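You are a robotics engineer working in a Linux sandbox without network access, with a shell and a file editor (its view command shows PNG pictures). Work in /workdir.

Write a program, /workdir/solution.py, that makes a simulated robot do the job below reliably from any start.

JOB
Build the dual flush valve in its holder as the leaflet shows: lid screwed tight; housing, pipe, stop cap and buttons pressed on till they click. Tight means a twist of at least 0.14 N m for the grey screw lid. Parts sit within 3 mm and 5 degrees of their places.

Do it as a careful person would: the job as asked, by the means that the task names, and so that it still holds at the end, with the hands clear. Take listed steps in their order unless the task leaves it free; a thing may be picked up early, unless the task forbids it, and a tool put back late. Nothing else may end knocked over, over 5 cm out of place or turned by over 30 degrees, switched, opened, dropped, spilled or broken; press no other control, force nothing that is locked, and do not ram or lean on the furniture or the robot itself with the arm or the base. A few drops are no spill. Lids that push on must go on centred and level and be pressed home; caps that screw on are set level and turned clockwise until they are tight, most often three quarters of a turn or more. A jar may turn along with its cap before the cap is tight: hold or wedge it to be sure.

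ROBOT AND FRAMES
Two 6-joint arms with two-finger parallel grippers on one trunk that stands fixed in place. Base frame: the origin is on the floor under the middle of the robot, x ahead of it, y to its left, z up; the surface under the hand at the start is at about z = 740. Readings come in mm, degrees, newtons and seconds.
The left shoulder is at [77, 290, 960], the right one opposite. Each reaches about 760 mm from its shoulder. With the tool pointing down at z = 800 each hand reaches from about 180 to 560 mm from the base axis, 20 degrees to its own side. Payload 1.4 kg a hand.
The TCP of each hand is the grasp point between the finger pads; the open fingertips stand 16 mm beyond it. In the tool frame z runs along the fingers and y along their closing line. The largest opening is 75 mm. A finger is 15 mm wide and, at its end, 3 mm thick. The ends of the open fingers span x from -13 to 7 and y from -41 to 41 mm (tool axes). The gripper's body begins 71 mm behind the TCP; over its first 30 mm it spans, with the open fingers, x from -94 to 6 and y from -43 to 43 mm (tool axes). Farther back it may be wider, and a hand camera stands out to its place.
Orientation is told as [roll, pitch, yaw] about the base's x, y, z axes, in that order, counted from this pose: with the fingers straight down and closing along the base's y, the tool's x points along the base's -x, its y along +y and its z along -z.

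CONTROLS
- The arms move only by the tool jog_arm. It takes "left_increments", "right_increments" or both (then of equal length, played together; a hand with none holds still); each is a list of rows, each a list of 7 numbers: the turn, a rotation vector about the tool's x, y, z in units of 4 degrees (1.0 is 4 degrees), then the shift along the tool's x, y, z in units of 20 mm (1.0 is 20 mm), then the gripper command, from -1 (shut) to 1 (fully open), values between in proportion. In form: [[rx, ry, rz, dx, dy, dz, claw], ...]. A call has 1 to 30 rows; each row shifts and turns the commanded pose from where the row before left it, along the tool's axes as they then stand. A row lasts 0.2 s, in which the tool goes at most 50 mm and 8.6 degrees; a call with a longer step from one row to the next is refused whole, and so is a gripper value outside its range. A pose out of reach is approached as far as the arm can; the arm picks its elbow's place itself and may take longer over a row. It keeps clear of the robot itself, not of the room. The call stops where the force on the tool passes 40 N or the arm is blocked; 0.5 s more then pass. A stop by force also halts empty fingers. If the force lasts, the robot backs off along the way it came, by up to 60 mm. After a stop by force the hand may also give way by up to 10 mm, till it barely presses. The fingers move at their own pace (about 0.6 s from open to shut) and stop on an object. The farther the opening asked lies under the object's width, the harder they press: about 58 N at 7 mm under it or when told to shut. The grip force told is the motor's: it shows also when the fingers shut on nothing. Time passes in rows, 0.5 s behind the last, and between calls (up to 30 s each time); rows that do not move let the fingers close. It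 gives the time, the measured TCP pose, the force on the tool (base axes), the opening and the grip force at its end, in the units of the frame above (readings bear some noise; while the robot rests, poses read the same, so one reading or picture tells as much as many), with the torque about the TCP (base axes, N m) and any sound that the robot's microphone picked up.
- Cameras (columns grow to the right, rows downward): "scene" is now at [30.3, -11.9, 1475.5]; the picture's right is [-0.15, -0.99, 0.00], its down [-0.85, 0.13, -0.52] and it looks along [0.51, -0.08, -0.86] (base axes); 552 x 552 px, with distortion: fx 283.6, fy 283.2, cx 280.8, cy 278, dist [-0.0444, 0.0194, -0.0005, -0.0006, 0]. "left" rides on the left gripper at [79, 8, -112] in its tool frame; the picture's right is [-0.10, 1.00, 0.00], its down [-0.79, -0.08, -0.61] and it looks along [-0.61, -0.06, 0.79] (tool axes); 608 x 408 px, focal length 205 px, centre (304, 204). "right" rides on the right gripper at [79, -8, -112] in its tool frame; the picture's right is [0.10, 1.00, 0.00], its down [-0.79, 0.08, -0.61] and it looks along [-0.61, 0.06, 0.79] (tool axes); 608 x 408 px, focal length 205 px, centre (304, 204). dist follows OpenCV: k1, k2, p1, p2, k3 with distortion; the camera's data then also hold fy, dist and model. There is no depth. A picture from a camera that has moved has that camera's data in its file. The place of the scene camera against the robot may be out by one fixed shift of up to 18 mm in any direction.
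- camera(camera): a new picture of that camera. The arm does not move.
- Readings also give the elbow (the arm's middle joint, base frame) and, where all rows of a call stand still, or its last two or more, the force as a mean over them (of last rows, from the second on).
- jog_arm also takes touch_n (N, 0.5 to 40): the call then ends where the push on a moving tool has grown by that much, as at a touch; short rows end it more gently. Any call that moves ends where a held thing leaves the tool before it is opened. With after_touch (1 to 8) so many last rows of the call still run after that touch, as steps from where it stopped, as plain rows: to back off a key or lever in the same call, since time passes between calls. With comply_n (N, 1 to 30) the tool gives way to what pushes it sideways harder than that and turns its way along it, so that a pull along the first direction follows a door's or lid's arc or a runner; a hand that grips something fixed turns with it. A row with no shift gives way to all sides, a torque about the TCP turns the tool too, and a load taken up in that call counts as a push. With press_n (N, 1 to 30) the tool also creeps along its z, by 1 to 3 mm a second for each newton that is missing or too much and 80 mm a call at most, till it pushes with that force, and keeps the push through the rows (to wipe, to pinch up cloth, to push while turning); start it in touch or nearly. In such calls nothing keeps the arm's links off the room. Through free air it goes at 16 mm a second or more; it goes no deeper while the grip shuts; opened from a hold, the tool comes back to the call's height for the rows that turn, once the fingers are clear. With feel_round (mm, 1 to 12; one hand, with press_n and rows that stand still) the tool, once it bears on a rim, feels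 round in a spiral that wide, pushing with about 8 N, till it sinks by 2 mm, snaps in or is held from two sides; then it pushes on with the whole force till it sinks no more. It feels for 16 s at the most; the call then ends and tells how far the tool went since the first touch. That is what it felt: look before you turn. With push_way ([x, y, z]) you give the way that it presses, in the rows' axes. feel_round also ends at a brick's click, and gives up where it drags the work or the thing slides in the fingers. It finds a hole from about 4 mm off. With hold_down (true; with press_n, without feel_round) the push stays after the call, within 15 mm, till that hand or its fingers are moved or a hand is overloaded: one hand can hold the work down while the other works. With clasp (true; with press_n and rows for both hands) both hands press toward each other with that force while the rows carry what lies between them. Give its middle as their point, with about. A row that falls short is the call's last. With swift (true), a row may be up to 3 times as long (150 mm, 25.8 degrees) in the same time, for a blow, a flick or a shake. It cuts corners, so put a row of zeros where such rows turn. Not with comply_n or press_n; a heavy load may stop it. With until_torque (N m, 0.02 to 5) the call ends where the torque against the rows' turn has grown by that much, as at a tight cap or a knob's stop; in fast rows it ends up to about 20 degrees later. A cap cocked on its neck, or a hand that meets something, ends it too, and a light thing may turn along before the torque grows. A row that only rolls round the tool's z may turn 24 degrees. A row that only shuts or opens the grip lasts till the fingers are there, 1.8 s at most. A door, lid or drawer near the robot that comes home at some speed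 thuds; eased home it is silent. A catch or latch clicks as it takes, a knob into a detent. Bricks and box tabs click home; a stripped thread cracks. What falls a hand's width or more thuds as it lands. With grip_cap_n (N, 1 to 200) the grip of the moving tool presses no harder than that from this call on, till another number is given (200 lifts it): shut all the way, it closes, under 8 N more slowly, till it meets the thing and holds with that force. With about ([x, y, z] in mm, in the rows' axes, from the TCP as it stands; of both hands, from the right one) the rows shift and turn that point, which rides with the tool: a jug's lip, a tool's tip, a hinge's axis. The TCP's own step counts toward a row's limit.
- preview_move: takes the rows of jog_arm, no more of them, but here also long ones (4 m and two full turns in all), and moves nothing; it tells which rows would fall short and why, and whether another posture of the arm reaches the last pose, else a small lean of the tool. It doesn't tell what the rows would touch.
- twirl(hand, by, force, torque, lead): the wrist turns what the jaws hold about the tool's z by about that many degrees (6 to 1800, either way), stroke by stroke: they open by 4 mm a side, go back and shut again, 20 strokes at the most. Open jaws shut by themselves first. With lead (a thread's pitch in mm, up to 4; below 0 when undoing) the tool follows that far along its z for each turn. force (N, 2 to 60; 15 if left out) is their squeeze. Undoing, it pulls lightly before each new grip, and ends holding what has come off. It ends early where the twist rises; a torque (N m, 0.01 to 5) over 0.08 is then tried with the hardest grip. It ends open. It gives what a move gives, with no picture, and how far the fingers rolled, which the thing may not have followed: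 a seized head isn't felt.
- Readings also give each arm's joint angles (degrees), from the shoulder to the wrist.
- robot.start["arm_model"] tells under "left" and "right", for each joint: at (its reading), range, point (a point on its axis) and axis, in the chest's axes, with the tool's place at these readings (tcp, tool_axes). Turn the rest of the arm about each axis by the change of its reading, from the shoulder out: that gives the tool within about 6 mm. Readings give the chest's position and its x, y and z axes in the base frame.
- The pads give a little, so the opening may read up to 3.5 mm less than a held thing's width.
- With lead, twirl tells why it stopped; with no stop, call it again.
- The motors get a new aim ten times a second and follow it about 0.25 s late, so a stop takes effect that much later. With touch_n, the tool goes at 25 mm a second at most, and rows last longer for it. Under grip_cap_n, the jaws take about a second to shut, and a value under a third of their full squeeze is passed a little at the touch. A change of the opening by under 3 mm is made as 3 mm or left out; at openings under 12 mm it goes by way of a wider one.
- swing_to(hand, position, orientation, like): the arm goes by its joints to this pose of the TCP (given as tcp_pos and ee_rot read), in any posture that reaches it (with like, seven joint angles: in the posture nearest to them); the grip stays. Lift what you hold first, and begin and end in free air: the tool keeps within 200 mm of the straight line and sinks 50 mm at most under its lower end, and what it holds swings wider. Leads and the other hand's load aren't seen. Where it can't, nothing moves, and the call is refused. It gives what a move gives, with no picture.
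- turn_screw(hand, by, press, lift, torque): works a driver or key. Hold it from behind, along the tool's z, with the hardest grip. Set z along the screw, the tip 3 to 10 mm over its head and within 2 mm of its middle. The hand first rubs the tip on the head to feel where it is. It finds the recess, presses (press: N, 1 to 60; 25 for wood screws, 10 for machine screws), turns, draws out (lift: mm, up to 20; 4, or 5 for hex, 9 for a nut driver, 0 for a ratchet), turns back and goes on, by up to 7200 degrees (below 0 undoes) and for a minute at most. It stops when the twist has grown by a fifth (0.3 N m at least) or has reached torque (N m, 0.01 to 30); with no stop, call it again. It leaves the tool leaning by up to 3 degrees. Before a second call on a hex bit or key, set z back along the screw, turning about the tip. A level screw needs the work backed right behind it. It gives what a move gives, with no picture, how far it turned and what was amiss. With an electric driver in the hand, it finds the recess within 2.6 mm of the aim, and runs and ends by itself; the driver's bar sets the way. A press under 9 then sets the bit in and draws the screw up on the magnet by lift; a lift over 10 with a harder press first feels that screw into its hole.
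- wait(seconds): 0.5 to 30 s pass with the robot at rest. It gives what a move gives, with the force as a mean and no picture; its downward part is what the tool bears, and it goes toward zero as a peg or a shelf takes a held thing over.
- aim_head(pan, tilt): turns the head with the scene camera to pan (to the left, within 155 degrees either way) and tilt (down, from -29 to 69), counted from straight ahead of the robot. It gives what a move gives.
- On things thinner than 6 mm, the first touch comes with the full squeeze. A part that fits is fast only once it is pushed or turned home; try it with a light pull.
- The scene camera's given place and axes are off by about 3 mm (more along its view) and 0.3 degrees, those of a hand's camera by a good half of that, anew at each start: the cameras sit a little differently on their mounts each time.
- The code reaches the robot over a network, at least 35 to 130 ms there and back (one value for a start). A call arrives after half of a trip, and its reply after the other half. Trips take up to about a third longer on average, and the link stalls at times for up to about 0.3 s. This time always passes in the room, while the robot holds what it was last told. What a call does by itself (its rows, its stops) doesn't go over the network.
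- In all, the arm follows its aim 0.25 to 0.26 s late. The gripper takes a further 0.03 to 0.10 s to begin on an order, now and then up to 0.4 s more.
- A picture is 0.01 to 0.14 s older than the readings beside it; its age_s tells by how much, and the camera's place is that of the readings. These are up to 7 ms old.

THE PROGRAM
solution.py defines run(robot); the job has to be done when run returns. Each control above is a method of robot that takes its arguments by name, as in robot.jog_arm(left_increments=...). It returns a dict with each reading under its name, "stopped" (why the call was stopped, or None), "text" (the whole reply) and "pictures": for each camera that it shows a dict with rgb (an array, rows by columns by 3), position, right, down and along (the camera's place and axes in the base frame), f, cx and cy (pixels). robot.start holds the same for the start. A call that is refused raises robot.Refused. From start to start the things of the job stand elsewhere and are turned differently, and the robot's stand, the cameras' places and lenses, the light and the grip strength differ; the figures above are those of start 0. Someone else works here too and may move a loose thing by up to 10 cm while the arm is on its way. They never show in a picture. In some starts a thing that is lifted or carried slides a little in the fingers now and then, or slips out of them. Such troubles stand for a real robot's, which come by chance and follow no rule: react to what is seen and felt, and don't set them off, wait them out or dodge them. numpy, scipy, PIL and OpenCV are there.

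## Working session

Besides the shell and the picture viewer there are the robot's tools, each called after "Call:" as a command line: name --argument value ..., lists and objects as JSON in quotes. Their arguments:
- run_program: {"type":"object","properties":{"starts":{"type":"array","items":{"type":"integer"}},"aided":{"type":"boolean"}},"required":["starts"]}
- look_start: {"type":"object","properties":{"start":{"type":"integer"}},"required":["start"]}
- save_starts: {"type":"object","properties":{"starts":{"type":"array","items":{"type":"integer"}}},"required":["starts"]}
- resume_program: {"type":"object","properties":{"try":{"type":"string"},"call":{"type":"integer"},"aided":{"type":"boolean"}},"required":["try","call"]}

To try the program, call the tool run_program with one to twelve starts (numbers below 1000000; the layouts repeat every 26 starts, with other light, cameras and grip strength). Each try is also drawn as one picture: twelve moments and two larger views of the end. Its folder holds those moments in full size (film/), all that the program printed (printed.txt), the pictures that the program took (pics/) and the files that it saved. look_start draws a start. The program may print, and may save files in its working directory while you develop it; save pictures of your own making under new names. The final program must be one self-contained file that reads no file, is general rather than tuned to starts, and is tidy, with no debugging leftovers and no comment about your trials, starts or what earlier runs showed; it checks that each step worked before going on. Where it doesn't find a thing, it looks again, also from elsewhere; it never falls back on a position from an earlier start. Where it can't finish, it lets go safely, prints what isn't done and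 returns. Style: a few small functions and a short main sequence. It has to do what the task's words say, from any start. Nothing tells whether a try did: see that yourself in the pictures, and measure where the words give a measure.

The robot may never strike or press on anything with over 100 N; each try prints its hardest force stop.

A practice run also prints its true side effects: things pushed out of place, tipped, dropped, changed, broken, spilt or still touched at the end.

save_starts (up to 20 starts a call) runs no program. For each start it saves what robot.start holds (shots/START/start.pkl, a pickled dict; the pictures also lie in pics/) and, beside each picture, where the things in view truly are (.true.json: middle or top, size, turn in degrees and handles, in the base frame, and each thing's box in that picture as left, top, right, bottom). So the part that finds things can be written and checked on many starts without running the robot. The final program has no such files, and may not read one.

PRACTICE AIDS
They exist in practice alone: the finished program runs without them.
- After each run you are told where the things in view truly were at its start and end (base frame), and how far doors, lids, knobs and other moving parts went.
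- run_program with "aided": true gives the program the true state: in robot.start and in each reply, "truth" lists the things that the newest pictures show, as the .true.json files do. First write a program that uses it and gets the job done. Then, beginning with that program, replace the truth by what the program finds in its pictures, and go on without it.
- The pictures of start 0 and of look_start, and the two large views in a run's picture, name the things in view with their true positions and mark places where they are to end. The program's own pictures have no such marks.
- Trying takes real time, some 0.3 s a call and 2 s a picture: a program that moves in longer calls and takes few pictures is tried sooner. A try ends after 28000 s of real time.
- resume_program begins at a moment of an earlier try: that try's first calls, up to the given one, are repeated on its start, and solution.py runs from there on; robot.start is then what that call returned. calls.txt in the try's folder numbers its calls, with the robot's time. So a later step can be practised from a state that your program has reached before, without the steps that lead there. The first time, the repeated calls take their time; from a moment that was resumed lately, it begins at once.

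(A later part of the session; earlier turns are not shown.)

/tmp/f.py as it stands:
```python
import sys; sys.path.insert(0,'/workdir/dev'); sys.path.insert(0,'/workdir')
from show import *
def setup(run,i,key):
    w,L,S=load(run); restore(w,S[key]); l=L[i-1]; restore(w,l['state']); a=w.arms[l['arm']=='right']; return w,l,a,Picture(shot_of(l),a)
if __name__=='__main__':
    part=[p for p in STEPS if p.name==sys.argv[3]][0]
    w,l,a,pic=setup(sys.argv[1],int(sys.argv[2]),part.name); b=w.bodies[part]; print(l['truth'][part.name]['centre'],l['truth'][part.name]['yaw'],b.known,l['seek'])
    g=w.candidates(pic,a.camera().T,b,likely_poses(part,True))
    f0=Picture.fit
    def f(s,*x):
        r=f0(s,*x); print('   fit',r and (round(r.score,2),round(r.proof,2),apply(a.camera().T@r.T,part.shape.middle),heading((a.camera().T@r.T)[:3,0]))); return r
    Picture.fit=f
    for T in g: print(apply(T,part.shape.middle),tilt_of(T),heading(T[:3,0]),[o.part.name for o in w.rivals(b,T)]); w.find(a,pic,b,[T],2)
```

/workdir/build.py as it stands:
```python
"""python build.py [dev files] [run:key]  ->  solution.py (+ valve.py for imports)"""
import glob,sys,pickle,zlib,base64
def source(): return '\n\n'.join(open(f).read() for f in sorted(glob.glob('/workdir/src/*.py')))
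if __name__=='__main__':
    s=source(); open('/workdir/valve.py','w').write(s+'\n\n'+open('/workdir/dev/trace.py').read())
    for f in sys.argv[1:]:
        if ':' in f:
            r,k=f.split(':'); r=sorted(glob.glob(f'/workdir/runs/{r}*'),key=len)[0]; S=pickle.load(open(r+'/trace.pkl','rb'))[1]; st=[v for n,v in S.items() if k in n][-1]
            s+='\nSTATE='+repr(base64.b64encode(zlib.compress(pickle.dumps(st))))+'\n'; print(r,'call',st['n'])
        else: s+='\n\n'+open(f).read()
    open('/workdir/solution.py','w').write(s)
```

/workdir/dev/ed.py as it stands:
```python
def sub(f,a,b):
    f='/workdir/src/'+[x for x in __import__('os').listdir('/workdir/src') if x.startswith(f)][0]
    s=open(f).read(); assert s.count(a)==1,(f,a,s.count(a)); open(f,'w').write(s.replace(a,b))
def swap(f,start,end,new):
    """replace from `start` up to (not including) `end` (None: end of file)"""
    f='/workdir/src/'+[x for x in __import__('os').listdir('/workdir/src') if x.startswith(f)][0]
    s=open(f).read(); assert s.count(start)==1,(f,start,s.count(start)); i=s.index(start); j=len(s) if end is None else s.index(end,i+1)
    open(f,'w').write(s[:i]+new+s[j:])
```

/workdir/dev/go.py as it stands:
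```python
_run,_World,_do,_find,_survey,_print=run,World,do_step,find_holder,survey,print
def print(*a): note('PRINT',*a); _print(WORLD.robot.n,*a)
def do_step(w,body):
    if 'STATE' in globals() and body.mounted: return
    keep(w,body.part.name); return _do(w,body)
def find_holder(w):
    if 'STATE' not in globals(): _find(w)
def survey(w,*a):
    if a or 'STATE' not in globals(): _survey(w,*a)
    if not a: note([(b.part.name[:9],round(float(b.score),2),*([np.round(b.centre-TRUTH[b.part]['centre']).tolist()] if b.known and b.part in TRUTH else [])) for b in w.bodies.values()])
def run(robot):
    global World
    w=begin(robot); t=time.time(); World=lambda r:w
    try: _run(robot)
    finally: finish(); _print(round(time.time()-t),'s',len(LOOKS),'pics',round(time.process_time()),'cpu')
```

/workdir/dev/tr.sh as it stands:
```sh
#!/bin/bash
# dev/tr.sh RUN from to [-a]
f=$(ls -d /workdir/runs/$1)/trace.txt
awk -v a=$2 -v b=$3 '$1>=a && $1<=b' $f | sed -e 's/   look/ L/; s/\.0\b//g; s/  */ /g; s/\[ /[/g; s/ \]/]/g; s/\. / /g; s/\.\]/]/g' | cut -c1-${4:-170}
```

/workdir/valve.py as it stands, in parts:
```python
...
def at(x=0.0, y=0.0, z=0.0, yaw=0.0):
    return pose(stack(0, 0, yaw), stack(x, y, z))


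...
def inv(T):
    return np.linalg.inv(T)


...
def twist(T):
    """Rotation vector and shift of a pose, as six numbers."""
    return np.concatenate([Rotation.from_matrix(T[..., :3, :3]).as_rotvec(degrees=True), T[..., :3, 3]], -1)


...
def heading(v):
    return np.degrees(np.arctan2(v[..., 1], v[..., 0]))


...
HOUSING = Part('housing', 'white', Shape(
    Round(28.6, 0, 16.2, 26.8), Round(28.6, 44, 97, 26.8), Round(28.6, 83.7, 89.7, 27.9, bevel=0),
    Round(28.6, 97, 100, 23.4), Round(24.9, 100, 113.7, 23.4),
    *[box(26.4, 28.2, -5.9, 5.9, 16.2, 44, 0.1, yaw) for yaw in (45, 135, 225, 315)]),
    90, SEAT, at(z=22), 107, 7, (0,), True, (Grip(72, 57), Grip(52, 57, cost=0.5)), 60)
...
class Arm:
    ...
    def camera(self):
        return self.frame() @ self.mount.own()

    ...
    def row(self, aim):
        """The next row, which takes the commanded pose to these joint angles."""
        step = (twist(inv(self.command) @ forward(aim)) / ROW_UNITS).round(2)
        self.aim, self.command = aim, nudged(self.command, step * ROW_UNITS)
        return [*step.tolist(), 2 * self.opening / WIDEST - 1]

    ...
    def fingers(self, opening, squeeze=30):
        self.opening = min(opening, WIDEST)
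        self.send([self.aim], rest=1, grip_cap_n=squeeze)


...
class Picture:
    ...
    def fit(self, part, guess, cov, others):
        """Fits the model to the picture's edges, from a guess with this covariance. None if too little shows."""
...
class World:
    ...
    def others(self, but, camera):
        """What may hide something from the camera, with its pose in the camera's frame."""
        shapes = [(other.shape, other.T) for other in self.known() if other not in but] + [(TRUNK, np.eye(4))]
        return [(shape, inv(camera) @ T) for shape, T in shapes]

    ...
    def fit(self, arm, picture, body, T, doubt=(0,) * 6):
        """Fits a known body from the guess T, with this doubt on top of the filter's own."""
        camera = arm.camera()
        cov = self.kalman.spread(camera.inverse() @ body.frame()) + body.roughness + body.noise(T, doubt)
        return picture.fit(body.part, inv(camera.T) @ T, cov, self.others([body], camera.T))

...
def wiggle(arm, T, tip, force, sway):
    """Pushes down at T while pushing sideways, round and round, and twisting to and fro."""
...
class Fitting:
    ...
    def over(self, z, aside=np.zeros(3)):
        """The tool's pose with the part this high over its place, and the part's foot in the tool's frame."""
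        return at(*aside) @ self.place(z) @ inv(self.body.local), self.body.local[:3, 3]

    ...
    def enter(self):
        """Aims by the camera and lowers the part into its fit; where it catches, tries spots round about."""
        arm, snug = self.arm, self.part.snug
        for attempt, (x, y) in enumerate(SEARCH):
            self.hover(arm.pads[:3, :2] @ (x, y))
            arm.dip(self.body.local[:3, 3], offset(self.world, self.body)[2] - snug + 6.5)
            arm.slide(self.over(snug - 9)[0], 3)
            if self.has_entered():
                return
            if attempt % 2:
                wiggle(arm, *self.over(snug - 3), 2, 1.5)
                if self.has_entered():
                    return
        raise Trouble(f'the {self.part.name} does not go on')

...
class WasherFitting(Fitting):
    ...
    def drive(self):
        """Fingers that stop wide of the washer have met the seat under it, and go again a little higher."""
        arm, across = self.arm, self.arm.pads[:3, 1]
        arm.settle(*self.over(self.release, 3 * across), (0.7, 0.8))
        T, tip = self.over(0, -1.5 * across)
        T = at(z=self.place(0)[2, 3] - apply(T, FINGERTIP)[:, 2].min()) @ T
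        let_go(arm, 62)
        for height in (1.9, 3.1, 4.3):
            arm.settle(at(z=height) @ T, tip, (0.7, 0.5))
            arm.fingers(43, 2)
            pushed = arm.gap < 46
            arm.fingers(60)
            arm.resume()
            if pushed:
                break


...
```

```bash
cd /workdir && grep -n -A3 "^9[5-9] \|^10[0-5] " runs/039_start101/calls.txt | head -14; PYTHONPATH=dev python - <<'E'
from ed import *
sub('j',"wiggle(arm, *self.over(snug - 3), 2, 1.5)","wiggle(arm, *self.over(snug - 3), 2, 1 + attempt / 2)")
sub('j',"""            arm.fingers(43, 2)
""","""            with suppress(Trouble):  # the call ends where the washer drops flat between the fingers
                arm.fingers(43, 2)
""")
E
python build.py dev/trace.py dev/go.py; rm -rf /tmp/src_042; cp -r src /tmp/src_042
```

```text
95:95 253.6 s jog_arm
96:96 254.4 s swing_to
97:97 256.9 s jog_arm
98:98 259.5 s jog_arm
99:99 262.1 s jog_arm
100:100 264.7 s jog_arm
101:101 267.2 s jog_arm
102:102 269.8 s jog_arm
103:103 272.4 s jog_arm
104:104 274.9 s jog_arm
105:105 275.7 s swing_to
106-106 276.8 s jog_arm
107-107 278.8 s jog_arm
108-108 279.8 s jog_arm
```

Call:
run_program --starts '[112,113,114,115,116,117,118,119,120,121,122,123]' --aided true

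```text
start 112: the program ran to its end; ended at 1380 s after 646 calls; force stops 0; side effects: none; picture: runs/042_start112/film.png
truly, at the start (base frame, mm): valve seat middle [397.0, -248.0, 798.0], turned -134.0 degrees; red seal washer middle [581.0, -407.0, 758.0], turned -97.0 degrees; grey lift tube middle [635.0, -230.0, 788.0], turned 51.0 degrees; blue float middle [587.0, -18.0, 755.0], turned 56.0 degrees; steel ring weight middle [493.0, -441.0, 744.0], turned 16.0 degrees; green float middle [404.0, -390.0, 754.0], turned -90.0 degrees; white valve housing middle [716.0, -9.0, 768.0], turned -54.0 degrees; black overflow pipe middle [567.0, -519.0, 808.0], turned -97.0 degrees; grey screw lid middle [562.0, 178.0, 751.0], turned -65.0 degrees; large flush button middle [315.0, 20.0, 748.0], turned -72.0 degrees; small flush button middle [483.0, -41.0, 748.0], turned -80.0 degrees; peg board middle [573.0, -465.0, 757.0], turned -97.0 degrees
truly, at the end (base frame, mm): valve seat middle [497.0, -203.0, 806.0], turned -91.0 degrees; red seal washer middle [497.0, -201.0, 780.0], turned -68.0 degrees; grey lift tube middle [498.0, -200.0, 830.0], turned 34.0 degrees; green float middle [499.0, -152.0, 820.0], turned 88.0 degrees; white valve housing middle [497.0, -200.0, 828.0], turned 88.0 degrees; black overflow pipe middle [496.0, -247.0, 831.0], turned 6.0 degrees; yellow stop cap middle [498.0, -152.0, 862.0], turned 33.0 degrees; grey screw lid middle [497.0, -200.0, 886.0], turned -93.0 degrees; large flush button middle [498.0, -190.0, 898.0], turned -91.0 degrees; small flush button middle [497.0, -215.0, 898.0], turned -94.0 degrees; peg board middle [575.0, -465.0, 757.0], turned -96.0 degrees
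235 Trying again: the housing is not where it was.
646 The valve is built.
1988 s 155 pics 230 cpu

start 113: the program ran to its end; ended at 1398 s after 664 calls; force stops 0; side effects: none; picture: runs/042_start113/film.png
truly, at the start (base frame, mm): valve seat middle [470.0, 61.0, 798.0], turned 96.0 degrees; red seal washer middle [475.0, -246.0, 758.0], turned -103.0 degrees; grey lift tube middle [558.0, -291.0, 788.0], turned 32.0 degrees; blue float middle [319.0, -143.0, 755.0], turned 156.0 degrees; steel ring weight middle [372.0, 59.0, 744.0], turned 80.0 degrees; green float middle [346.0, -294.0, 754.0], turned 113.0 degrees; white valve housing middle [349.0, 182.0, 768.0], turned -138.0 degrees; black overflow pipe middle [449.0, -356.0, 808.0], turned -103.0 degrees; yellow stop cap middle [300.0, -405.0, 747.0], turned -31.0 degrees; grey screw lid middle [554.0, -147.0, 751.0], turned 87.0 degrees; large flush button middle [558.0, 71.0, 748.0], turned -77.0 degrees; small flush button middle [463.0, 318.0, 748.0], turned 57.0 degrees; peg board middle [462.0, -303.0, 757.0], turned -103.0 degrees
truly, at the end (base frame, mm): valve seat middle [447.0, -103.0, 806.0], turned -91.0 degrees; grey lift tube middle [447.0, -101.0, 830.0], turned 2.0 degrees; green float middle [448.0, -53.0, 820.0], turned -156.0 degrees; white valve housing middle [447.0, -100.0, 828.0], turned 89.0 degrees; black overflow pipe middle [446.0, -147.0, 831.0], turned -30.0 degrees; yellow stop cap middle [448.0, -52.0, 862.0], turned 42.0 degrees; grey screw lid middle [447.0, -100.0, 886.0], turned -90.0 degrees; large flush button middle [447.0, -90.0, 898.0], turned -92.0 degrees; small flush button middle [447.0, -115.0, 898.0], turned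 -90.0 degrees; peg board middle [461.0, -302.0, 757.0], turned -104.0 degrees
664 The valve is built.
1975 s 156 pics 209 cpu

start 114: the program ran to its end; ended at 1788 s after 809 calls; force stops 0; side effects: none; picture: runs/042_start114/film.png
truly, at the start (base frame, mm): valve seat middle [619.0, 201.0, 798.0], turned -142.0 degrees; red seal washer middle [607.0, -99.0, 758.0], turned -62.0 degrees; grey lift tube middle [478.0, -229.0, 788.0], turned 58.0 degrees; blue float middle [370.0, -15.0, 755.0], turned -88.0 degrees; steel ring weight middle [360.0, 124.0, 744.0], turned 177.0 degrees; green float middle [370.0, -325.0, 754.0], turned -79.0 degrees; white valve housing middle [359.0, 287.0, 768.0], turned -179.0 degrees; black overflow pipe middle [659.0, -199.0, 808.0], turned -62.0 degrees; yellow stop cap middle [374.0, 59.0, 747.0], turned 140.0 degrees; grey screw lid middle [642.0, 49.0, 751.0], turned 61.0 degrees; large flush button middle [512.0, 175.0, 748.0], turned -150.0 degrees; small flush button middle [507.0, 390.0, 748.0], turned -3.0 degrees; peg board middle [634.0, -150.0, 757.0], turned -62.0 degrees
truly, at the end (base frame, mm): valve seat middle [497.0, -3.0, 806.0], turned -91.0 degrees; grey lift tube middle [498.0, 0.0, 830.0], turned 72.0 degrees; green float middle [499.0, 48.0, 820.0], turned -107.0 degrees; white valve housing middle [498.0, 0.0, 828.0], turned -91.0 degrees; black overflow pipe middle [496.0, -47.0, 831.0], turned 10.0 degrees; yellow stop cap middle [499.0, 48.0, 862.0], turned -42.0 degrees; grey screw lid middle [498.0, 0.0, 886.0], turned -90.0 degrees; large flush button middle [498.0, 10.0, 898.0], turned -91.0 degrees; small flush button middle [498.0, -15.0, 898.0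], turned -90.0 degrees
497 Trying again: the screw lid is not where it was.
809 The valve is built.
2258 s 166 pics 209 cpu

start 115: the program ran to its end; ended at 1377 s after 656 calls; force stops 0; side effects: none; picture: runs/042_start115/film.png
truly, at the start (base frame, mm): valve seat middle [592.0, -54.0, 798.0], turned 171.0 degrees; red seal washer middle [475.0, -210.0, 758.0], turned -94.0 degrees; grey lift tube middle [635.0, 27.0, 788.0], turned -83.0 degrees; blue float middle [240.0, -243.0, 755.0], turned -36.0 degrees; steel ring weight middle [378.0, -91.0, 744.0], turned -147.0 degrees; green float middle [359.0, -443.0, 754.0], turned -151.0 degrees; white valve housing middle [547.0, 122.0, 768.0], turned 8.0 degrees; black overflow pipe middle [467.0, -323.0, 808.0], turned -94.0 degrees; yellow stop cap middle [374.0, -217.0, 747.0], turned 23.0 degrees; grey screw lid middle [286.0, -37.0, 751.0], turned 73.0 degrees; large flush button middle [423.0, 76.0, 748.0], turned -63.0 degrees; small flush button middle [604.0, 246.0, 748.0], turned 155.0 degrees; peg board middle [471.0, -268.0, 757.0], turned -94.0 degrees
truly, at the end (base frame, mm): valve seat middle [447.0, -53.0, 806.0], turned -90.0 degrees; grey lift tube middle [447.0, -50.0, 830.0], turned -84.0 degrees; green float middle [448.0, -2.0, 820.0], turned -63.0 degrees; white valve housing middle [447.0, -50.0, 828.0], turned 89.0 degrees; black overflow pipe middle [447.0, -97.0, 831.0], turned -21.0 degrees; yellow stop cap middle [448.0, -2.0, 862.0], turned 37.0 degrees; grey screw lid middle [447.0, -50.0, 886.0], turned -90.0 degrees; large flush button middle [447.0, -39.0, 898.0], turned -91.0 degrees; small flush button middle [447.0, -65.0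, 898.0], turned -90.0 degrees; peg board middle [470.0, -268.0, 757.0], turned -94.0 degrees
656 The valve is built.
1849 s 150 pics 203 cpu

start 116: the program ran to its end; ended at 1336 s after 659 calls; force stops 0; side effects: none; picture: runs/042_start116/film.png
truly, at the start (base frame, mm): valve seat middle [363.0, -202.0, 798.0], turned -171.0 degrees; red seal washer middle [557.0, -309.0, 758.0], turned -100.0 degrees; grey lift tube middle [689.0, -275.0, 788.0], turned -4.0 degrees; blue float middle [639.0, -123.0, 755.0], turned -57.0 degrees; steel ring weight middle [419.0, -470.0, 744.0], turned -54.0 degrees; green float middle [400.0, -277.0, 754.0], turned -123.0 degrees; white valve housing middle [580.0, 64.0, 768.0], turned 8.0 degrees; black overflow pipe middle [537.0, -420.0, 808.0], turned -100.0 degrees; yellow stop cap middle [312.0, -319.0, 747.0], turned -62.0 degrees; grey screw lid middle [383.0, -86.0, 751.0], turned 128.0 degrees; large flush button middle [401.0, 62.0, 748.0], turned 133.0 degrees; small flush button middle [344.0, 82.0, 748.0], turned -165.0 degrees; peg board middle [547.0, -366.0, 757.0], turned -100.0 degrees
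truly, at the end (base frame, mm): valve seat middle [497.0, -153.0, 806.0], turned -91.0 degrees; red seal washer middle [497.0, -150.0, 780.0], turned -114.0 degrees; grey lift tube middle [497.0, -150.0, 830.0], turned 24.0 degrees; blue float middle [497.0, -150.0, 825.0], turned -44.0 degrees; steel ring weight middle [497.0, -150.0, 845.0], turned -84.0 degrees; green float middle [498.0, -102.0, 820.0], turned -34.0 degrees; white valve housing middle [497.0, -150.0, 828.0], turned -96.0 degrees; black overflow pipe middle [497.0, -197.0, 831.0], turned -26.0 degrees; yellow stop cap middle [498.0, -102.0, 862.0], turned 117.0 degrees; grey screw lid middle [497.0, -150.0, 886.0], turned -93.0 degrees; large flush button middle [498.0, -140.0, 898.0], turned -93.0 degrees; small flush button middle [496.0, -165.0, 898.0], turned -94.0 degrees
201 Trying again: the housing is not where it was.
659 The valve is built.
1820 s 150 pics 193 cpu

start 117: the program ran to its end; ended at 1554 s after 731 calls; force stops 0; side effects: none; picture: runs/042_start117/film.png
truly, at the start (base frame, mm): valve seat middle [601.0, 120.0, 798.0], turned -120.0 degrees; red seal washer middle [506.0, -226.0, 758.0], turned -87.0 degrees; grey lift tube middle [622.0, -73.0, 755.0], turned -96.0 degrees; blue float middle [408.0, -249.0, 755.0], turned 176.0 degrees; steel ring weight middle [650.0, -261.0, 744.0], turned 164.0 degrees; green float middle [319.0, 2.0, 754.0], turned 84.0 degrees; white valve housing middle [396.0, 187.0, 768.0], turned -110.0 degrees; black overflow pipe middle [513.0, -339.0, 808.0], turned -87.0 degrees; yellow stop cap middle [600.0, -407.0, 747.0], turned 177.0 degrees; grey screw lid middle [406.0, 59.0, 751.0], turned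 6.0 degrees; large flush button middle [503.0, 323.0, 748.0], turned 140.0 degrees; small flush button middle [481.0, 177.0, 748.0], turned 47.0 degrees; peg board middle [510.0, -284.0, 757.0], turned -87.0 degrees
truly, at the end (base frame, mm): valve seat middle [497.0, -53.0, 806.0], turned -90.0 degrees; grey lift tube middle [497.0, -50.0, 830.0], turned -154.0 degrees; green float middle [497.0, -1.0, 820.0], turned 130.0 degrees; white valve housing middle [497.0, -50.0, 828.0], turned 90.0 degrees; black overflow pipe middle [497.0, -97.0, 831.0], turned -28.0 degrees; yellow stop cap middle [497.0, -2.0, 862.0], turned -108.0 degrees; grey screw lid middle [497.0, -50.0, 886.0], turned -89.0 degrees; large flush button middle [497.0, -39.0, 898.0], turned -90.0 degrees; small flush button middle [497.0, -65.0, 898.0], turned -88.0 degrees
131 Trying again: the lift tube is not where it was.
731 The valve is built.
2252 s 163 pics 220 cpu

start 118: the program ran to its end; ended at 1268 s after 635 calls; force stops 0; side effects: none; picture: runs/042_start118/film.png
truly, at the start (base frame, mm): valve seat middle [255.0, 99.0, 798.0], turned -125.0 degrees; red seal washer middle [528.0, -269.0, 758.0], turned -94.0 degrees; grey lift tube middle [323.0, -380.0, 788.0], turned -78.0 degrees; blue float middle [581.0, -187.0, 755.0], turned -141.0 degrees; steel ring weight middle [411.0, -283.0, 744.0], turned -141.0 degrees; green float middle [343.0, -49.0, 754.0], turned 57.0 degrees; white valve housing middle [507.0, 81.0, 768.0], turned 179.0 degrees; black overflow pipe middle [521.0, -382.0, 808.0], turned -94.0 degrees; yellow stop cap middle [651.0, -228.0, 747.0], turned -174.0 degrees; grey screw lid middle [384.0, 39.0, 751.0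], turned 104.0 degrees; large flush button middle [591.0, -33.0, 748.0], turned -92.0 degrees; small flush button middle [515.0, -63.0, 748.0], turned 22.0 degrees; peg board middle [524.0, -327.0, 757.0], turned -94.0 degrees
truly, at the end (base frame, mm): valve seat middle [447.0, -104.0, 806.0], turned -91.0 degrees; red seal washer middle [447.0, -101.0, 780.0], turned -151.0 degrees; grey lift tube middle [448.0, -100.0, 830.0], turned -2.0 degrees; blue float middle [448.0, -100.0, 825.0], turned -82.0 degrees; steel ring weight middle [448.0, -100.0, 845.0], turned -157.0 degrees; green float middle [448.0, -53.0, 820.0], turned 51.0 degrees; white valve housing middle [447.0, -101.0, 828.0], turned 89.0 degrees; black overflow pipe middle [447.0, -148.0, 831.0], turned -18.0 degrees; yellow stop cap middle [448.0, -53.0, 862.0], turned -175.0 degrees; grey screw lid middle [447.0, -101.0, 886.0], turned -89.0 degrees; large flush button middle [447.0, -90.0, 898.0], turned -89.0 degrees; small flush button middle [447.0, -116.0, 898.0], turned -90.0 degrees
541 Trying again: the large button is not where it was.
635 The valve is built.
1866 s 160 pics 206 cpu

start 119: the program ran to its end; ended at 827 s after 290 calls; force stops 0; side effects: valve housing on the floor; picture: runs/042_start119/film.png
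truly, at the start (base frame, mm): valve seat middle [559.0, -239.0, 798.0], turned 24.0 degrees; red seal washer middle [364.0, -303.0, 758.0], turned -135.0 degrees; grey lift tube middle [326.0, -491.0, 788.0], turned 52.0 degrees; blue float middle [429.0, -355.0, 755.0], turned 131.0 degrees; steel ring weight middle [312.0, -36.0, 744.0], turned -104.0 degrees; green float middle [242.0, -121.0, 754.0], turned -58.0 degrees; white valve housing middle [476.0, 41.0, 768.0], turned 136.0 degrees; black overflow pipe middle [284.0, -383.0, 808.0], turned -135.0 degrees; yellow stop cap middle [316.0, -216.0, 747.0], turned 53.0 degrees; grey screw lid middle [673.0, 219.0, 751.0], turned -104.0 degrees; large flush button middle [722.0, -110.0, 748.0], turned 100.0 degrees; small flush button middle [544.0, -89.0, 748.0], turned -33.0 degrees; peg board middle [323.0, -344.0, 757.0], turned -135.0 degrees; valve leaflet middle [659.0, -397.0, 873.0], turned -135.0 degrees
truly, at the end (base frame, mm): valve seat middle [420.0, -142.0, 806.0], turned -135.0 degrees; grey lift tube middle [422.0, -140.0, 830.0], turned -111.0 degrees; blue float middle [422.0, -140.0, 825.0], turned 177.0 degrees; steel ring weight middle [422.0, -140.0, 845.0], turned -42.0 degrees; green float middle [242.0, -121.0, 754.0], turned -58.0 degrees; black overflow pipe middle [284.0, -383.0, 808.0], turned -135.0 degrees; yellow stop cap middle [316.0, -216.0, 747.0], turned 53.0 degrees; grey screw lid middle [673.0, 219.0, 751.0], turned -104.0 degrees; large flush button middle [722.0, -110.0, 748.0], turned 100.0 degrees; small flush button middle [544.0, -89.0, 748.0], turned -33.0 degrees; peg board middle [323.0, -344.0, 757.0], turned -135.0 degrees; valve carton middle [355.0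, -779.0, 790.0], turned -141.0 degrees
224 Trying again: stopped in row 6 (right hand): the held thing left the tool; the commanded pose is now the measured one.
286 Stopped: the housing was not found.
290 Not done: housing, green float, stop cap, overflow pipe, screw lid, small button, large button
1179 s 90 pics 236 cpu

start 120: the program ran to its end; ended at 1497 s after 711 calls; force stops 0; side effects: none; picture: runs/042_start120/film.png
truly, at the start (base frame, mm): valve seat middle [610.0, 36.0, 798.0], turned 115.0 degrees; red seal washer middle [594.0, -190.0, 758.0], turned -115.0 degrees; grey lift tube middle [386.0, -276.0, 788.0], turned 93.0 degrees; blue float middle [400.0, -100.0, 755.0], turned 1.0 degrees; steel ring weight middle [338.0, -415.0, 744.0], turned -169.0 degrees; green float middle [638.0, -424.0, 754.0], turned -26.0 degrees; white valve housing middle [446.0, 129.0, 768.0], turned -31.0 degrees; black overflow pipe middle [545.0, -292.0, 808.0], turned -115.0 degrees; yellow stop cap middle [405.0, -412.0, 747.0], turned -29.0 degrees; grey screw lid middle [313.0, -81.0, 751.0], turned 4.0 degrees; large flush button middle [705.0, 242.0, 748.0], turned 119.0 degrees; small flush button middle [420.0, 15.0, 748.0], turned -140.0 degrees
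truly, at the end (base frame, mm): valve seat middle [497.0, -103.0, 806.0], turned -91.0 degrees; grey lift tube middle [497.0, -99.0, 830.0], turned 65.0 degrees; blue float middle [497.0, -99.0, 825.0], turned 179.0 degrees; green float middle [498.0, -52.0, 820.0], turned 78.0 degrees; white valve housing middle [497.0, -100.0, 828.0], turned 179.0 degrees; black overflow pipe middle [496.0, -147.0, 831.0], turned -37.0 degrees; yellow stop cap middle [498.0, -52.0, 862.0], turned 58.0 degrees; grey screw lid middle [497.0, -100.0, 886.0], turned -89.0 degrees; large flush button middle [497.0, -89.0, 898.0], turned -88.0 degrees; small flush button middle [498.0, -115.0, 898.0], turned -89.0 degrees
711 The valve is built.
2005 s 165 pics 219 cpu

start 121: the program ran to its end; ended at 1562 s after 670 calls; force stops 0; side effects: none; picture: runs/042_start121/film.png
truly, at the start (base frame, mm): valve seat middle [302.0, 1.0, 798.0], turned -55.0 degrees; red seal washer middle [492.0, -244.0, 758.0], turned -159.0 degrees; grey lift tube middle [516.0, 56.0, 755.0], turned -46.0 degrees; blue float middle [389.0, 74.0, 755.0], turned -109.0 degrees; steel ring weight middle [256.0, -229.0, 744.0], turned -64.0 degrees; white valve housing middle [661.0, -31.0, 768.0], turned -133.0 degrees; black overflow pipe middle [387.0, -286.0, 808.0], turned -159.0 degrees; grey screw lid middle [459.0, 221.0, 751.0], turned 135.0 degrees; large flush button middle [541.0, -93.0, 748.0], turned -163.0 degrees; small flush button middle [564.0, 210.0, 748.0], turned -124.0 degrees; peg board middle [438.0, -266.0, 757.0], turned -159.0 degrees; valve leaflet middle [703.0, -281.0, 873.0], turned -135.0 degrees
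truly, at the end (base frame, mm): valve seat middle [420.0, -71.0, 806.0], turned -135.0 degrees; red seal washer middle [422.0, -69.0, 780.0], turned -163.0 degrees; grey lift tube middle [422.0, -69.0, 830.0], turned -137.0 degrees; green float middle [456.0, -35.0, 820.0], turned -40.0 degrees; white valve housing middle [422.0, -69.0, 828.0], turned 136.0 degrees; black overflow pipe middle [388.0, -102.0, 831.0], turned -130.0 degrees; yellow stop cap middle [456.0, -35.0, 862.0], turned -26.0 degrees; grey screw lid middle [422.0, -69.0, 886.0], turned -134.0 degrees; large flush button middle [429.0, -61.0, 898.0], turned -134.0 degrees; small flush button middle [411.0, -80.0, 898.0], turned -133.0 degrees; valve carton middle [355.0, -709.0, 790.0], turned -141.0 degrees; peg board middle [439.0, -265.0, 757.0], turned -158.0 degrees
670 The valve is built.
2053 s 162 pics 308 cpu

start 122: the program ran to its end; ended at 1293 s after 631 calls; force stops 0; side effects: none; picture: runs/042_start122/film.png
truly, at the start (base frame, mm): valve seat middle [370.0, 153.0, 798.0], turned 173.0 degrees; red seal washer middle [614.0, -148.0, 758.0], turned -98.0 degrees; grey lift tube middle [288.0, -336.0, 788.0], turned 134.0 degrees; blue float middle [308.0, -160.0, 755.0], turned 130.0 degrees; steel ring weight middle [481.0, -183.0, 744.0], turned 124.0 degrees; green float middle [446.0, -261.0, 754.0], turned 6.0 degrees; white valve housing middle [306.0, 338.0, 768.0], turned -121.0 degrees; black overflow pipe middle [597.0, -260.0, 808.0], turned -98.0 degrees; yellow stop cap middle [315.0, -99.0, 747.0], turned 61.0 degrees; grey screw lid middle [618.0, -5.0, 751.0], turned 41.0 degrees; large flush button middle [273.0, 7.0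, 748.0], turned -169.0 degrees; small flush button middle [530.0, 280.0, 748.0], turned 129.0 degrees; peg board middle [605.0, -205.0, 757.0], turned -98.0 degrees
truly, at the end (base frame, mm): valve seat middle [447.0, -54.0, 806.0], turned -91.0 degrees; grey lift tube middle [447.0, -51.0, 830.0], turned 58.0 degrees; green float middle [448.0, -3.0, 820.0], turned 179.0 degrees; white valve housing middle [447.0, -51.0, 828.0], turned -180.0 degrees; black overflow pipe middle [447.0, -97.0, 831.0], turned -9.0 degrees; yellow stop cap middle [447.0, -3.0, 862.0], turned 44.0 degrees; grey screw lid middle [447.0, -51.0, 886.0], turned -91.0 degrees; large flush button middle [447.0, -40.0, 898.0], turned -90.0 degrees; small flush button middle [447.0, -66.0, 898.0], turned -90.0 degrees
241 Trying again: the green float is not where it was.
631 The valve is built.
1826 s 156 pics 203 cpu

start 123: the program ran to its end; ended at 1184 s after 601 calls; force stops 0; side effects: none; picture: runs/042_start123/film.png
truly, at the start (base frame, mm): valve seat middle [348.0, 214.0, 798.0], turned 172.0 degrees; red seal washer middle [511.0, -325.0, 758.0], turned -76.0 degrees; grey lift tube middle [285.0, -360.0, 788.0], turned 148.0 degrees; blue float middle [480.0, -222.0, 755.0], turned 36.0 degrees; steel ring weight middle [373.0, -472.0, 744.0], turned 141.0 degrees; green float middle [432.0, -367.0, 754.0], turned 136.0 degrees; white valve housing middle [509.0, 54.0, 768.0], turned 151.0 degrees; black overflow pipe middle [538.0, -435.0, 808.0], turned -76.0 degrees; yellow stop cap middle [575.0, -233.0, 747.0], turned 145.0 degrees; grey screw lid middle [544.0, -139.0, 751.0], turned 4.0 degrees; large flush button middle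 [243.0, 163.0, 748.0], turned 71.0 degrees; small flush button middle [307.0, 56.0, 748.0], turned -11.0 degrees; peg board middle [525.0, -381.0, 757.0], turned -76.0 degrees
truly, at the end (base frame, mm): valve seat middle [397.0, -153.0, 806.0], turned -89.0 degrees; red seal washer middle [397.0, -150.0, 780.0], turned -152.0 degrees; grey lift tube middle [397.0, -150.0, 830.0], turned -153.0 degrees; blue float middle [396.0, -150.0, 825.0], turned -7.0 degrees; steel ring weight middle [396.0, -150.0, 845.0], turned 83.0 degrees; green float middle [397.0, -103.0, 820.0], turned -41.0 degrees; white valve housing middle [397.0, -150.0, 828.0], turned -89.0 degrees; black overflow pipe middle [398.0, -197.0, 831.0], turned 18.0 degrees; yellow stop cap middle [396.0, -102.0, 862.0], turned 148.0 degrees; grey screw lid middle [397.0, -150.0, 886.0], turned -89.0 degrees; large flush button middle [397.0, -140.0, 898.0], turned -87.0 degrees; small flush button middle [397.0, -166.0, 898.0], turned -90.0 degrees; peg board middle [524.0, -381.0, 757.0], turned -77.0 degrees
601 The valve is built.
1700 s 145 pics 178 cpu
```

```bash
cd /workdir; dev/tr.sh 042_start119 195 228 160; echo; awk '/== state housing/,/== state green/' runs/042_start116/trace.txt | sed -e 's/   look/ L/; s/\.0\b//g; s/  */ /g; s/\[ /[/g; s/ \]/]/g; s/\. / /g; s/\.\]/]/g' | cut -c1-150
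```

```text
198 p57 settle [0.8 0.7 40.4] x7
199 p58 L ring weight 0.84 base None gap 33 off [1.1 0.8 40.3] err [-15.9 4.3 -0.8] true [423, -138, 885] 3 -43.00
201 p58 settle [0.6 0.4 40.3] x2
202 p59 L ring weight 0.86 base None gap 33 off [0.9 0.6 40.4] err [-16.1 5.1 -0.7] true [423, -139, 885] 4 -43.00
203 p59 dip [-1 -0.7 31.1]
204 p59 slide [0.2 -0.3 29]
205 p60 L ring weight 0.86 base None gap 33 off [-0.1 -0.1 28.8] err [-16 4.5 -1.3] true [422, -139, 874] 4 -42.00
206 p60 slide [0.2 0.3 10.2]
209 p61 L ring weight 0.76 base 0.75 gap 43 off [-0.3 0.5 1.2] err [-16.3 5.7 0] true [422, -140, 845] 0 -42.00
211 p62 L ring weight 0.78 base 0.61 gap 43 off [-0.5 0.5 1.2] err [-16.4 5.8 0.1] true [422, -140, 845] 0 -42.00
211 p62 == state housing
211 p62 plan housing right tilt 52 [0 0 80.8] False
213 p63 L housing 0.72 base 0.86 gap 73 err [-19.9 5.3 0.7] true [476, 41, 768] 90 136.00
217 p64 L housing 0.76 base 0.82 gap 73 err [-19.9 5.1 0.7] true [476, 41, 768] 90 136.00
219 p65 L housing 0.74 base None gap 73 err [-20.1 5.1 0.7] true [476, 41, 768] 90 136.00
220 p65 shut 0 -> 57.00
222 p66 L housing 0.72 base 0.87 gap 57 err [-19.8 5.7 0.8] true [475, 40, 796] 89 -15.00
223 p66 said ['stopped in row 6 (right hand): the held thing left the tool; the commanded pose is now the measured one']
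224 p66 said ['heard: thud']
224 p66 PRINT Trying again: stopped in row 6 (right hand): the held thing left the tool; the commanded pose is now the measured one.
225 p66 said ['heard: thud']

199 p61 == state housing
199 p61 plan housing right tilt 135 [0 0 78] [376.4 -397.3]
201 p62 L housing 0.10 base None gap 72 err [96.9 -17.9 -0.8] true [489, 74, 769] 90 -95.00
201 p62 PRINT Trying again: the housing is not where it was.
208 p63 plan housing right tilt 128 [-0 0 78] [421.1 -333.5]
212 p64 L housing 0.86 base 0.75 gap 72 err [6.3 -6.2 0.5] true [489, 74, 769] 90 -95.00
216 p65 L housing 0.78 base 0.79 gap 72 err [5.7 -5.9 0.6] true [489, 74, 769] 90 -95.00
219 p66 L housing 0.69 base 0.81 gap 72 err [5.4 -5.9 0.6] true [489, 74, 769] 90 -95.00
220 p66 shut 0 -> 56.90
222 p67 L housing 0.68 base 0.77 gap 57 err [4.8 -5.6 1] true [484, 71, 792] 91 -95.00
225 p68 L housing 0.65 base None gap 57 err [2.6 -5 0.8] true [406, -384, 798] 90 174.00
231 p68 plan housing right tilt 45 [-0 0 80.8] False
233 p69 L housing 0.66 base None gap 71 JUMP 3.01 err [1.2 -5.8 0.4] true [416, -384, 769] 90 175.00
236 p70 L housing 0.66 base None gap 71 err [1.2 -5.8 0.5] true [416, -384, 769] 90 175.00
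238 p71 L housing 0.69 base None gap 71 err [1.2 -5.8 0.5] true [416, -384, 769] 90 175.00
239 p71 shut 0 -> 56.40
241 p72 L housing 0.66 base None gap 56 err [1.4 -5.3 1] true [416, -385, 802] 90 176.00
244 p73 L housing 0.66 base None gap 56 off [-4.9 -1.5 123.7] err [3.8 -6.5 -0.1] true [493, -152, 951] 1 -96.00
246 p73 settle [-0.8 -0.6 110.8] x2
247 p74 L housing 0.66 base None gap 56 off [-1.4 -0.5 110.8] err [3.9 -7.8 0.1] true [496, -150, 938] 0 -96.00
248 p74 slide [0.6 -0 24.9]
250 p74 settle [0.3 0.4 14.4] x2
251 p75 L housing 0.67 base 0.80 gap 56 off [1.1 0.4 14.5] err [3.9 -7.6 -0.2] true [498, -149, 842] 0 -96.00
259 p75 settle [1.5 -0.2 10.1] x8
260 p76 L housing 0.65 base 0.82 gap 56 off [1.5 -0.2 10] err [4.2 -7.2 0.2] true [498, -150, 837] 0 -95.00
269 p76 settle [0.6 1.4 8.9] x9
270 p77 L housing 0.61 base 0.79 gap 56 off [0.3 1.7 8.9] err [4.1 -6.7 0.1] true [497, -149, 836] 0 -94.00
278 p77 settle [0.6 0.3 9.5] x8
279 p78 L housing 0.65 base 0.81 gap 56 off [1.2 -0.2 9.6] err [3.9 -7.4 -0.1] true [498, -150, 837] 0 -95.00
280 p78 dip [0.3 -1.3 2]
281 p78 slide [1.4 0 1.2]
282 p79 L housing 0.63 base 0.77 gap 56 off [0.9 0.4 1.6] err [4 -6.9 -0.1] true [498, -150, 829] 0 -95.00
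283 p79 slide [1 0.4 1.6]
284 p79 said ['heard: snap']
285 p79 press [0.9 0.4 1.4] True
288 p80 L housing 0.70 base 0.78 gap 66 JUMP 3.39 off [-0.8 -1.6 -0] err [4 -7.6 -0.8] true [497, -150, 828] 0 -95.00
290 p81 L housing 0.78 base None gap 66 off [-0.8 -1.5 0] err [3.9 -7.5 -0.7] true [497, -150, 828] 0 -95.00
290 p81 == state green float
```

View /workdir/runs/042_start119/film.png

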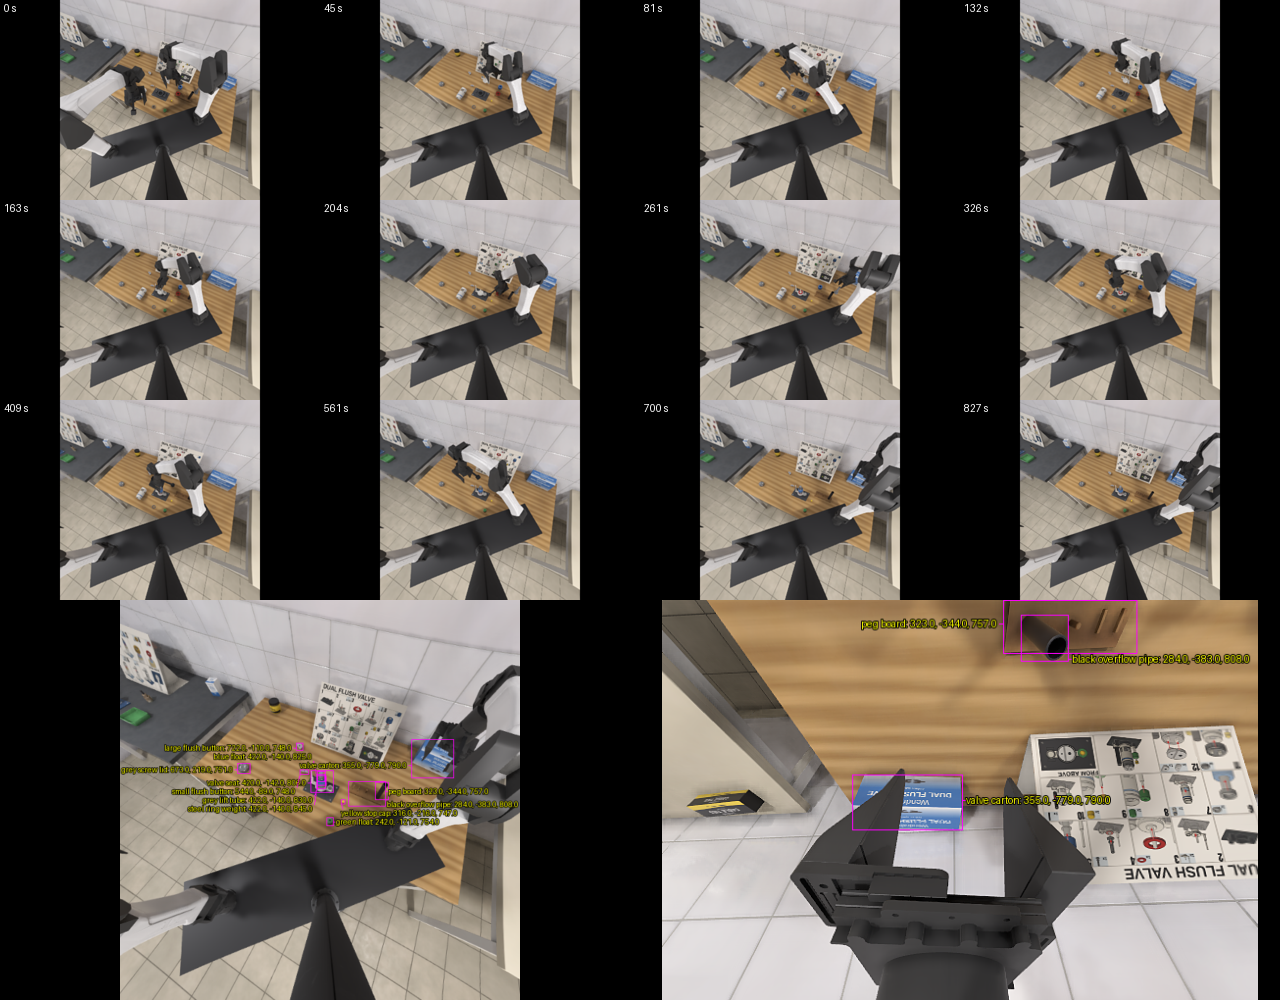

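```bash
cd /workdir && python build.py; cat > /tmp/y.py <<'E'
import sys; sys.path.insert(0,'/workdir/dev'); sys.path.insert(0,'/workdir'); sys.path.insert(0,'/tmp')
from f import *
run=sys.argv[1]
for i in range(int(sys.argv[2]),int(sys.argv[3])+1):
    w,l,a,pic=setup(run,i,'housing'); b=w.bodies[HOUSING]
    if not b.known: continue
    cam=a.camera().T; row=[]
    for yaw in (-12,-9,-6,-3,0,3,6,9,12):
        T=b.T@at(yaw=yaw); f=pic.fit(HOUSING,inv(cam)@T,np.diag(np.square([.3,.3,.2,.4,.4,.4])),w.others([b],cam)); row.append(f and round(f.score*100))
    f=pic.fit(HOUSING,inv(cam)@b.T,np.diag(np.square([.3,.3,8,.4,.4,.4])),w.others([b],cam))
    print(i,row,'free',round(twist(inv(b.T)@cam@f.T)[2],1),'sigma',round(f.info[2,2]**-.5,2),'belief',round(heading(b.T[:3,0])),l['truth']['housing']['yaw'])
E
python /tmp/y.py 042_start116 63 81; python dev/show.py 042_start116 70 73 76 81 -r
```

```text
63 [72, 72, 75, 77, 84, 77, 79, 76, 76] free -0.0 sigma 0.72 belief 84 -95.0
64 [72, 73, 73, 74, 85, 73, 71, 71, 70] free 0.1 sigma 0.39 belief 84 -95.0
65 [65, 66, 67, 69, 78, 66, 65, 63, 63] free -0.1 sigma 0.36 belief 84 -95.0
66 [57, 57, 60, 61, 69, 59, 58, 58, 56] free -0.1 sigma 0.38 belief 84 -95.0
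67 [58, 59, 60, 61, 68, 59, 58, 58, 57] free 0.0 sigma 0.38 belief 85 -95.0
68 [55, 56, 56, 56, 65, 56, 56, 56, 55] free 0.1 sigma 0.4 belief -7 174.0
69 [67, 73, 73, 68, 66, 62, 61, 60, 58] free -6.7 sigma 0.89 belief -5 175.0
70 [69, 72, 73, 69, 65, 63, 60, 58, 59] free -6.9 sigma 0.83 belief -6 175.0
71 [72, 75, 77, 71, 68, 68, 64, 64, 63] free -6.9 sigma 0.66 belief -6 175.0
72 [70, 72, 77, 66, 67, 64, 62, 61, 60] free -7.0 sigma 0.65 belief -6 176.0
73 [70, 73, 74, 69, 68, 65, 62, 62, 61] free -7.3 sigma 0.66 belief 90 -96.0
74 [70, 74, 75, 70, 68, 64, 62, 61, 62] free -6.9 sigma 0.71 belief 89 -96.0
75 [70, 71, 76, 72, 68, 66, 65, 62, 63] free -5.9 sigma 0.7 belief 89 -96.0
76 [66, 67, 72, 67, 64, 60, 62, 57, 59] free -5.7 sigma 0.64 belief 90 -95.0
77 [64, 63, 70, 65, 61, 58, 59, 55, 56] free -5.9 sigma 0.63 belief 90 -94.0
78 [65, 64, 71, 66, 64, 61, 61, 58, 57] free -5.5 sigma 0.63 belief 90 -95.0
79 [66, 67, 73, 68, 63, 61, 61, 55, 58] free -5.8 sigma 0.63 belief 89 -95.0
80 [65, 65, 64, 70, 71, 64, 63, 62, 62] free -1.0 sigma 0.66 belief 85 -95.0
81 [70, 70, 69, 68, 69, 69, 69, 69, 67] free 0.0 sigma 1855551421436318.8 belief 85 -95.0
```

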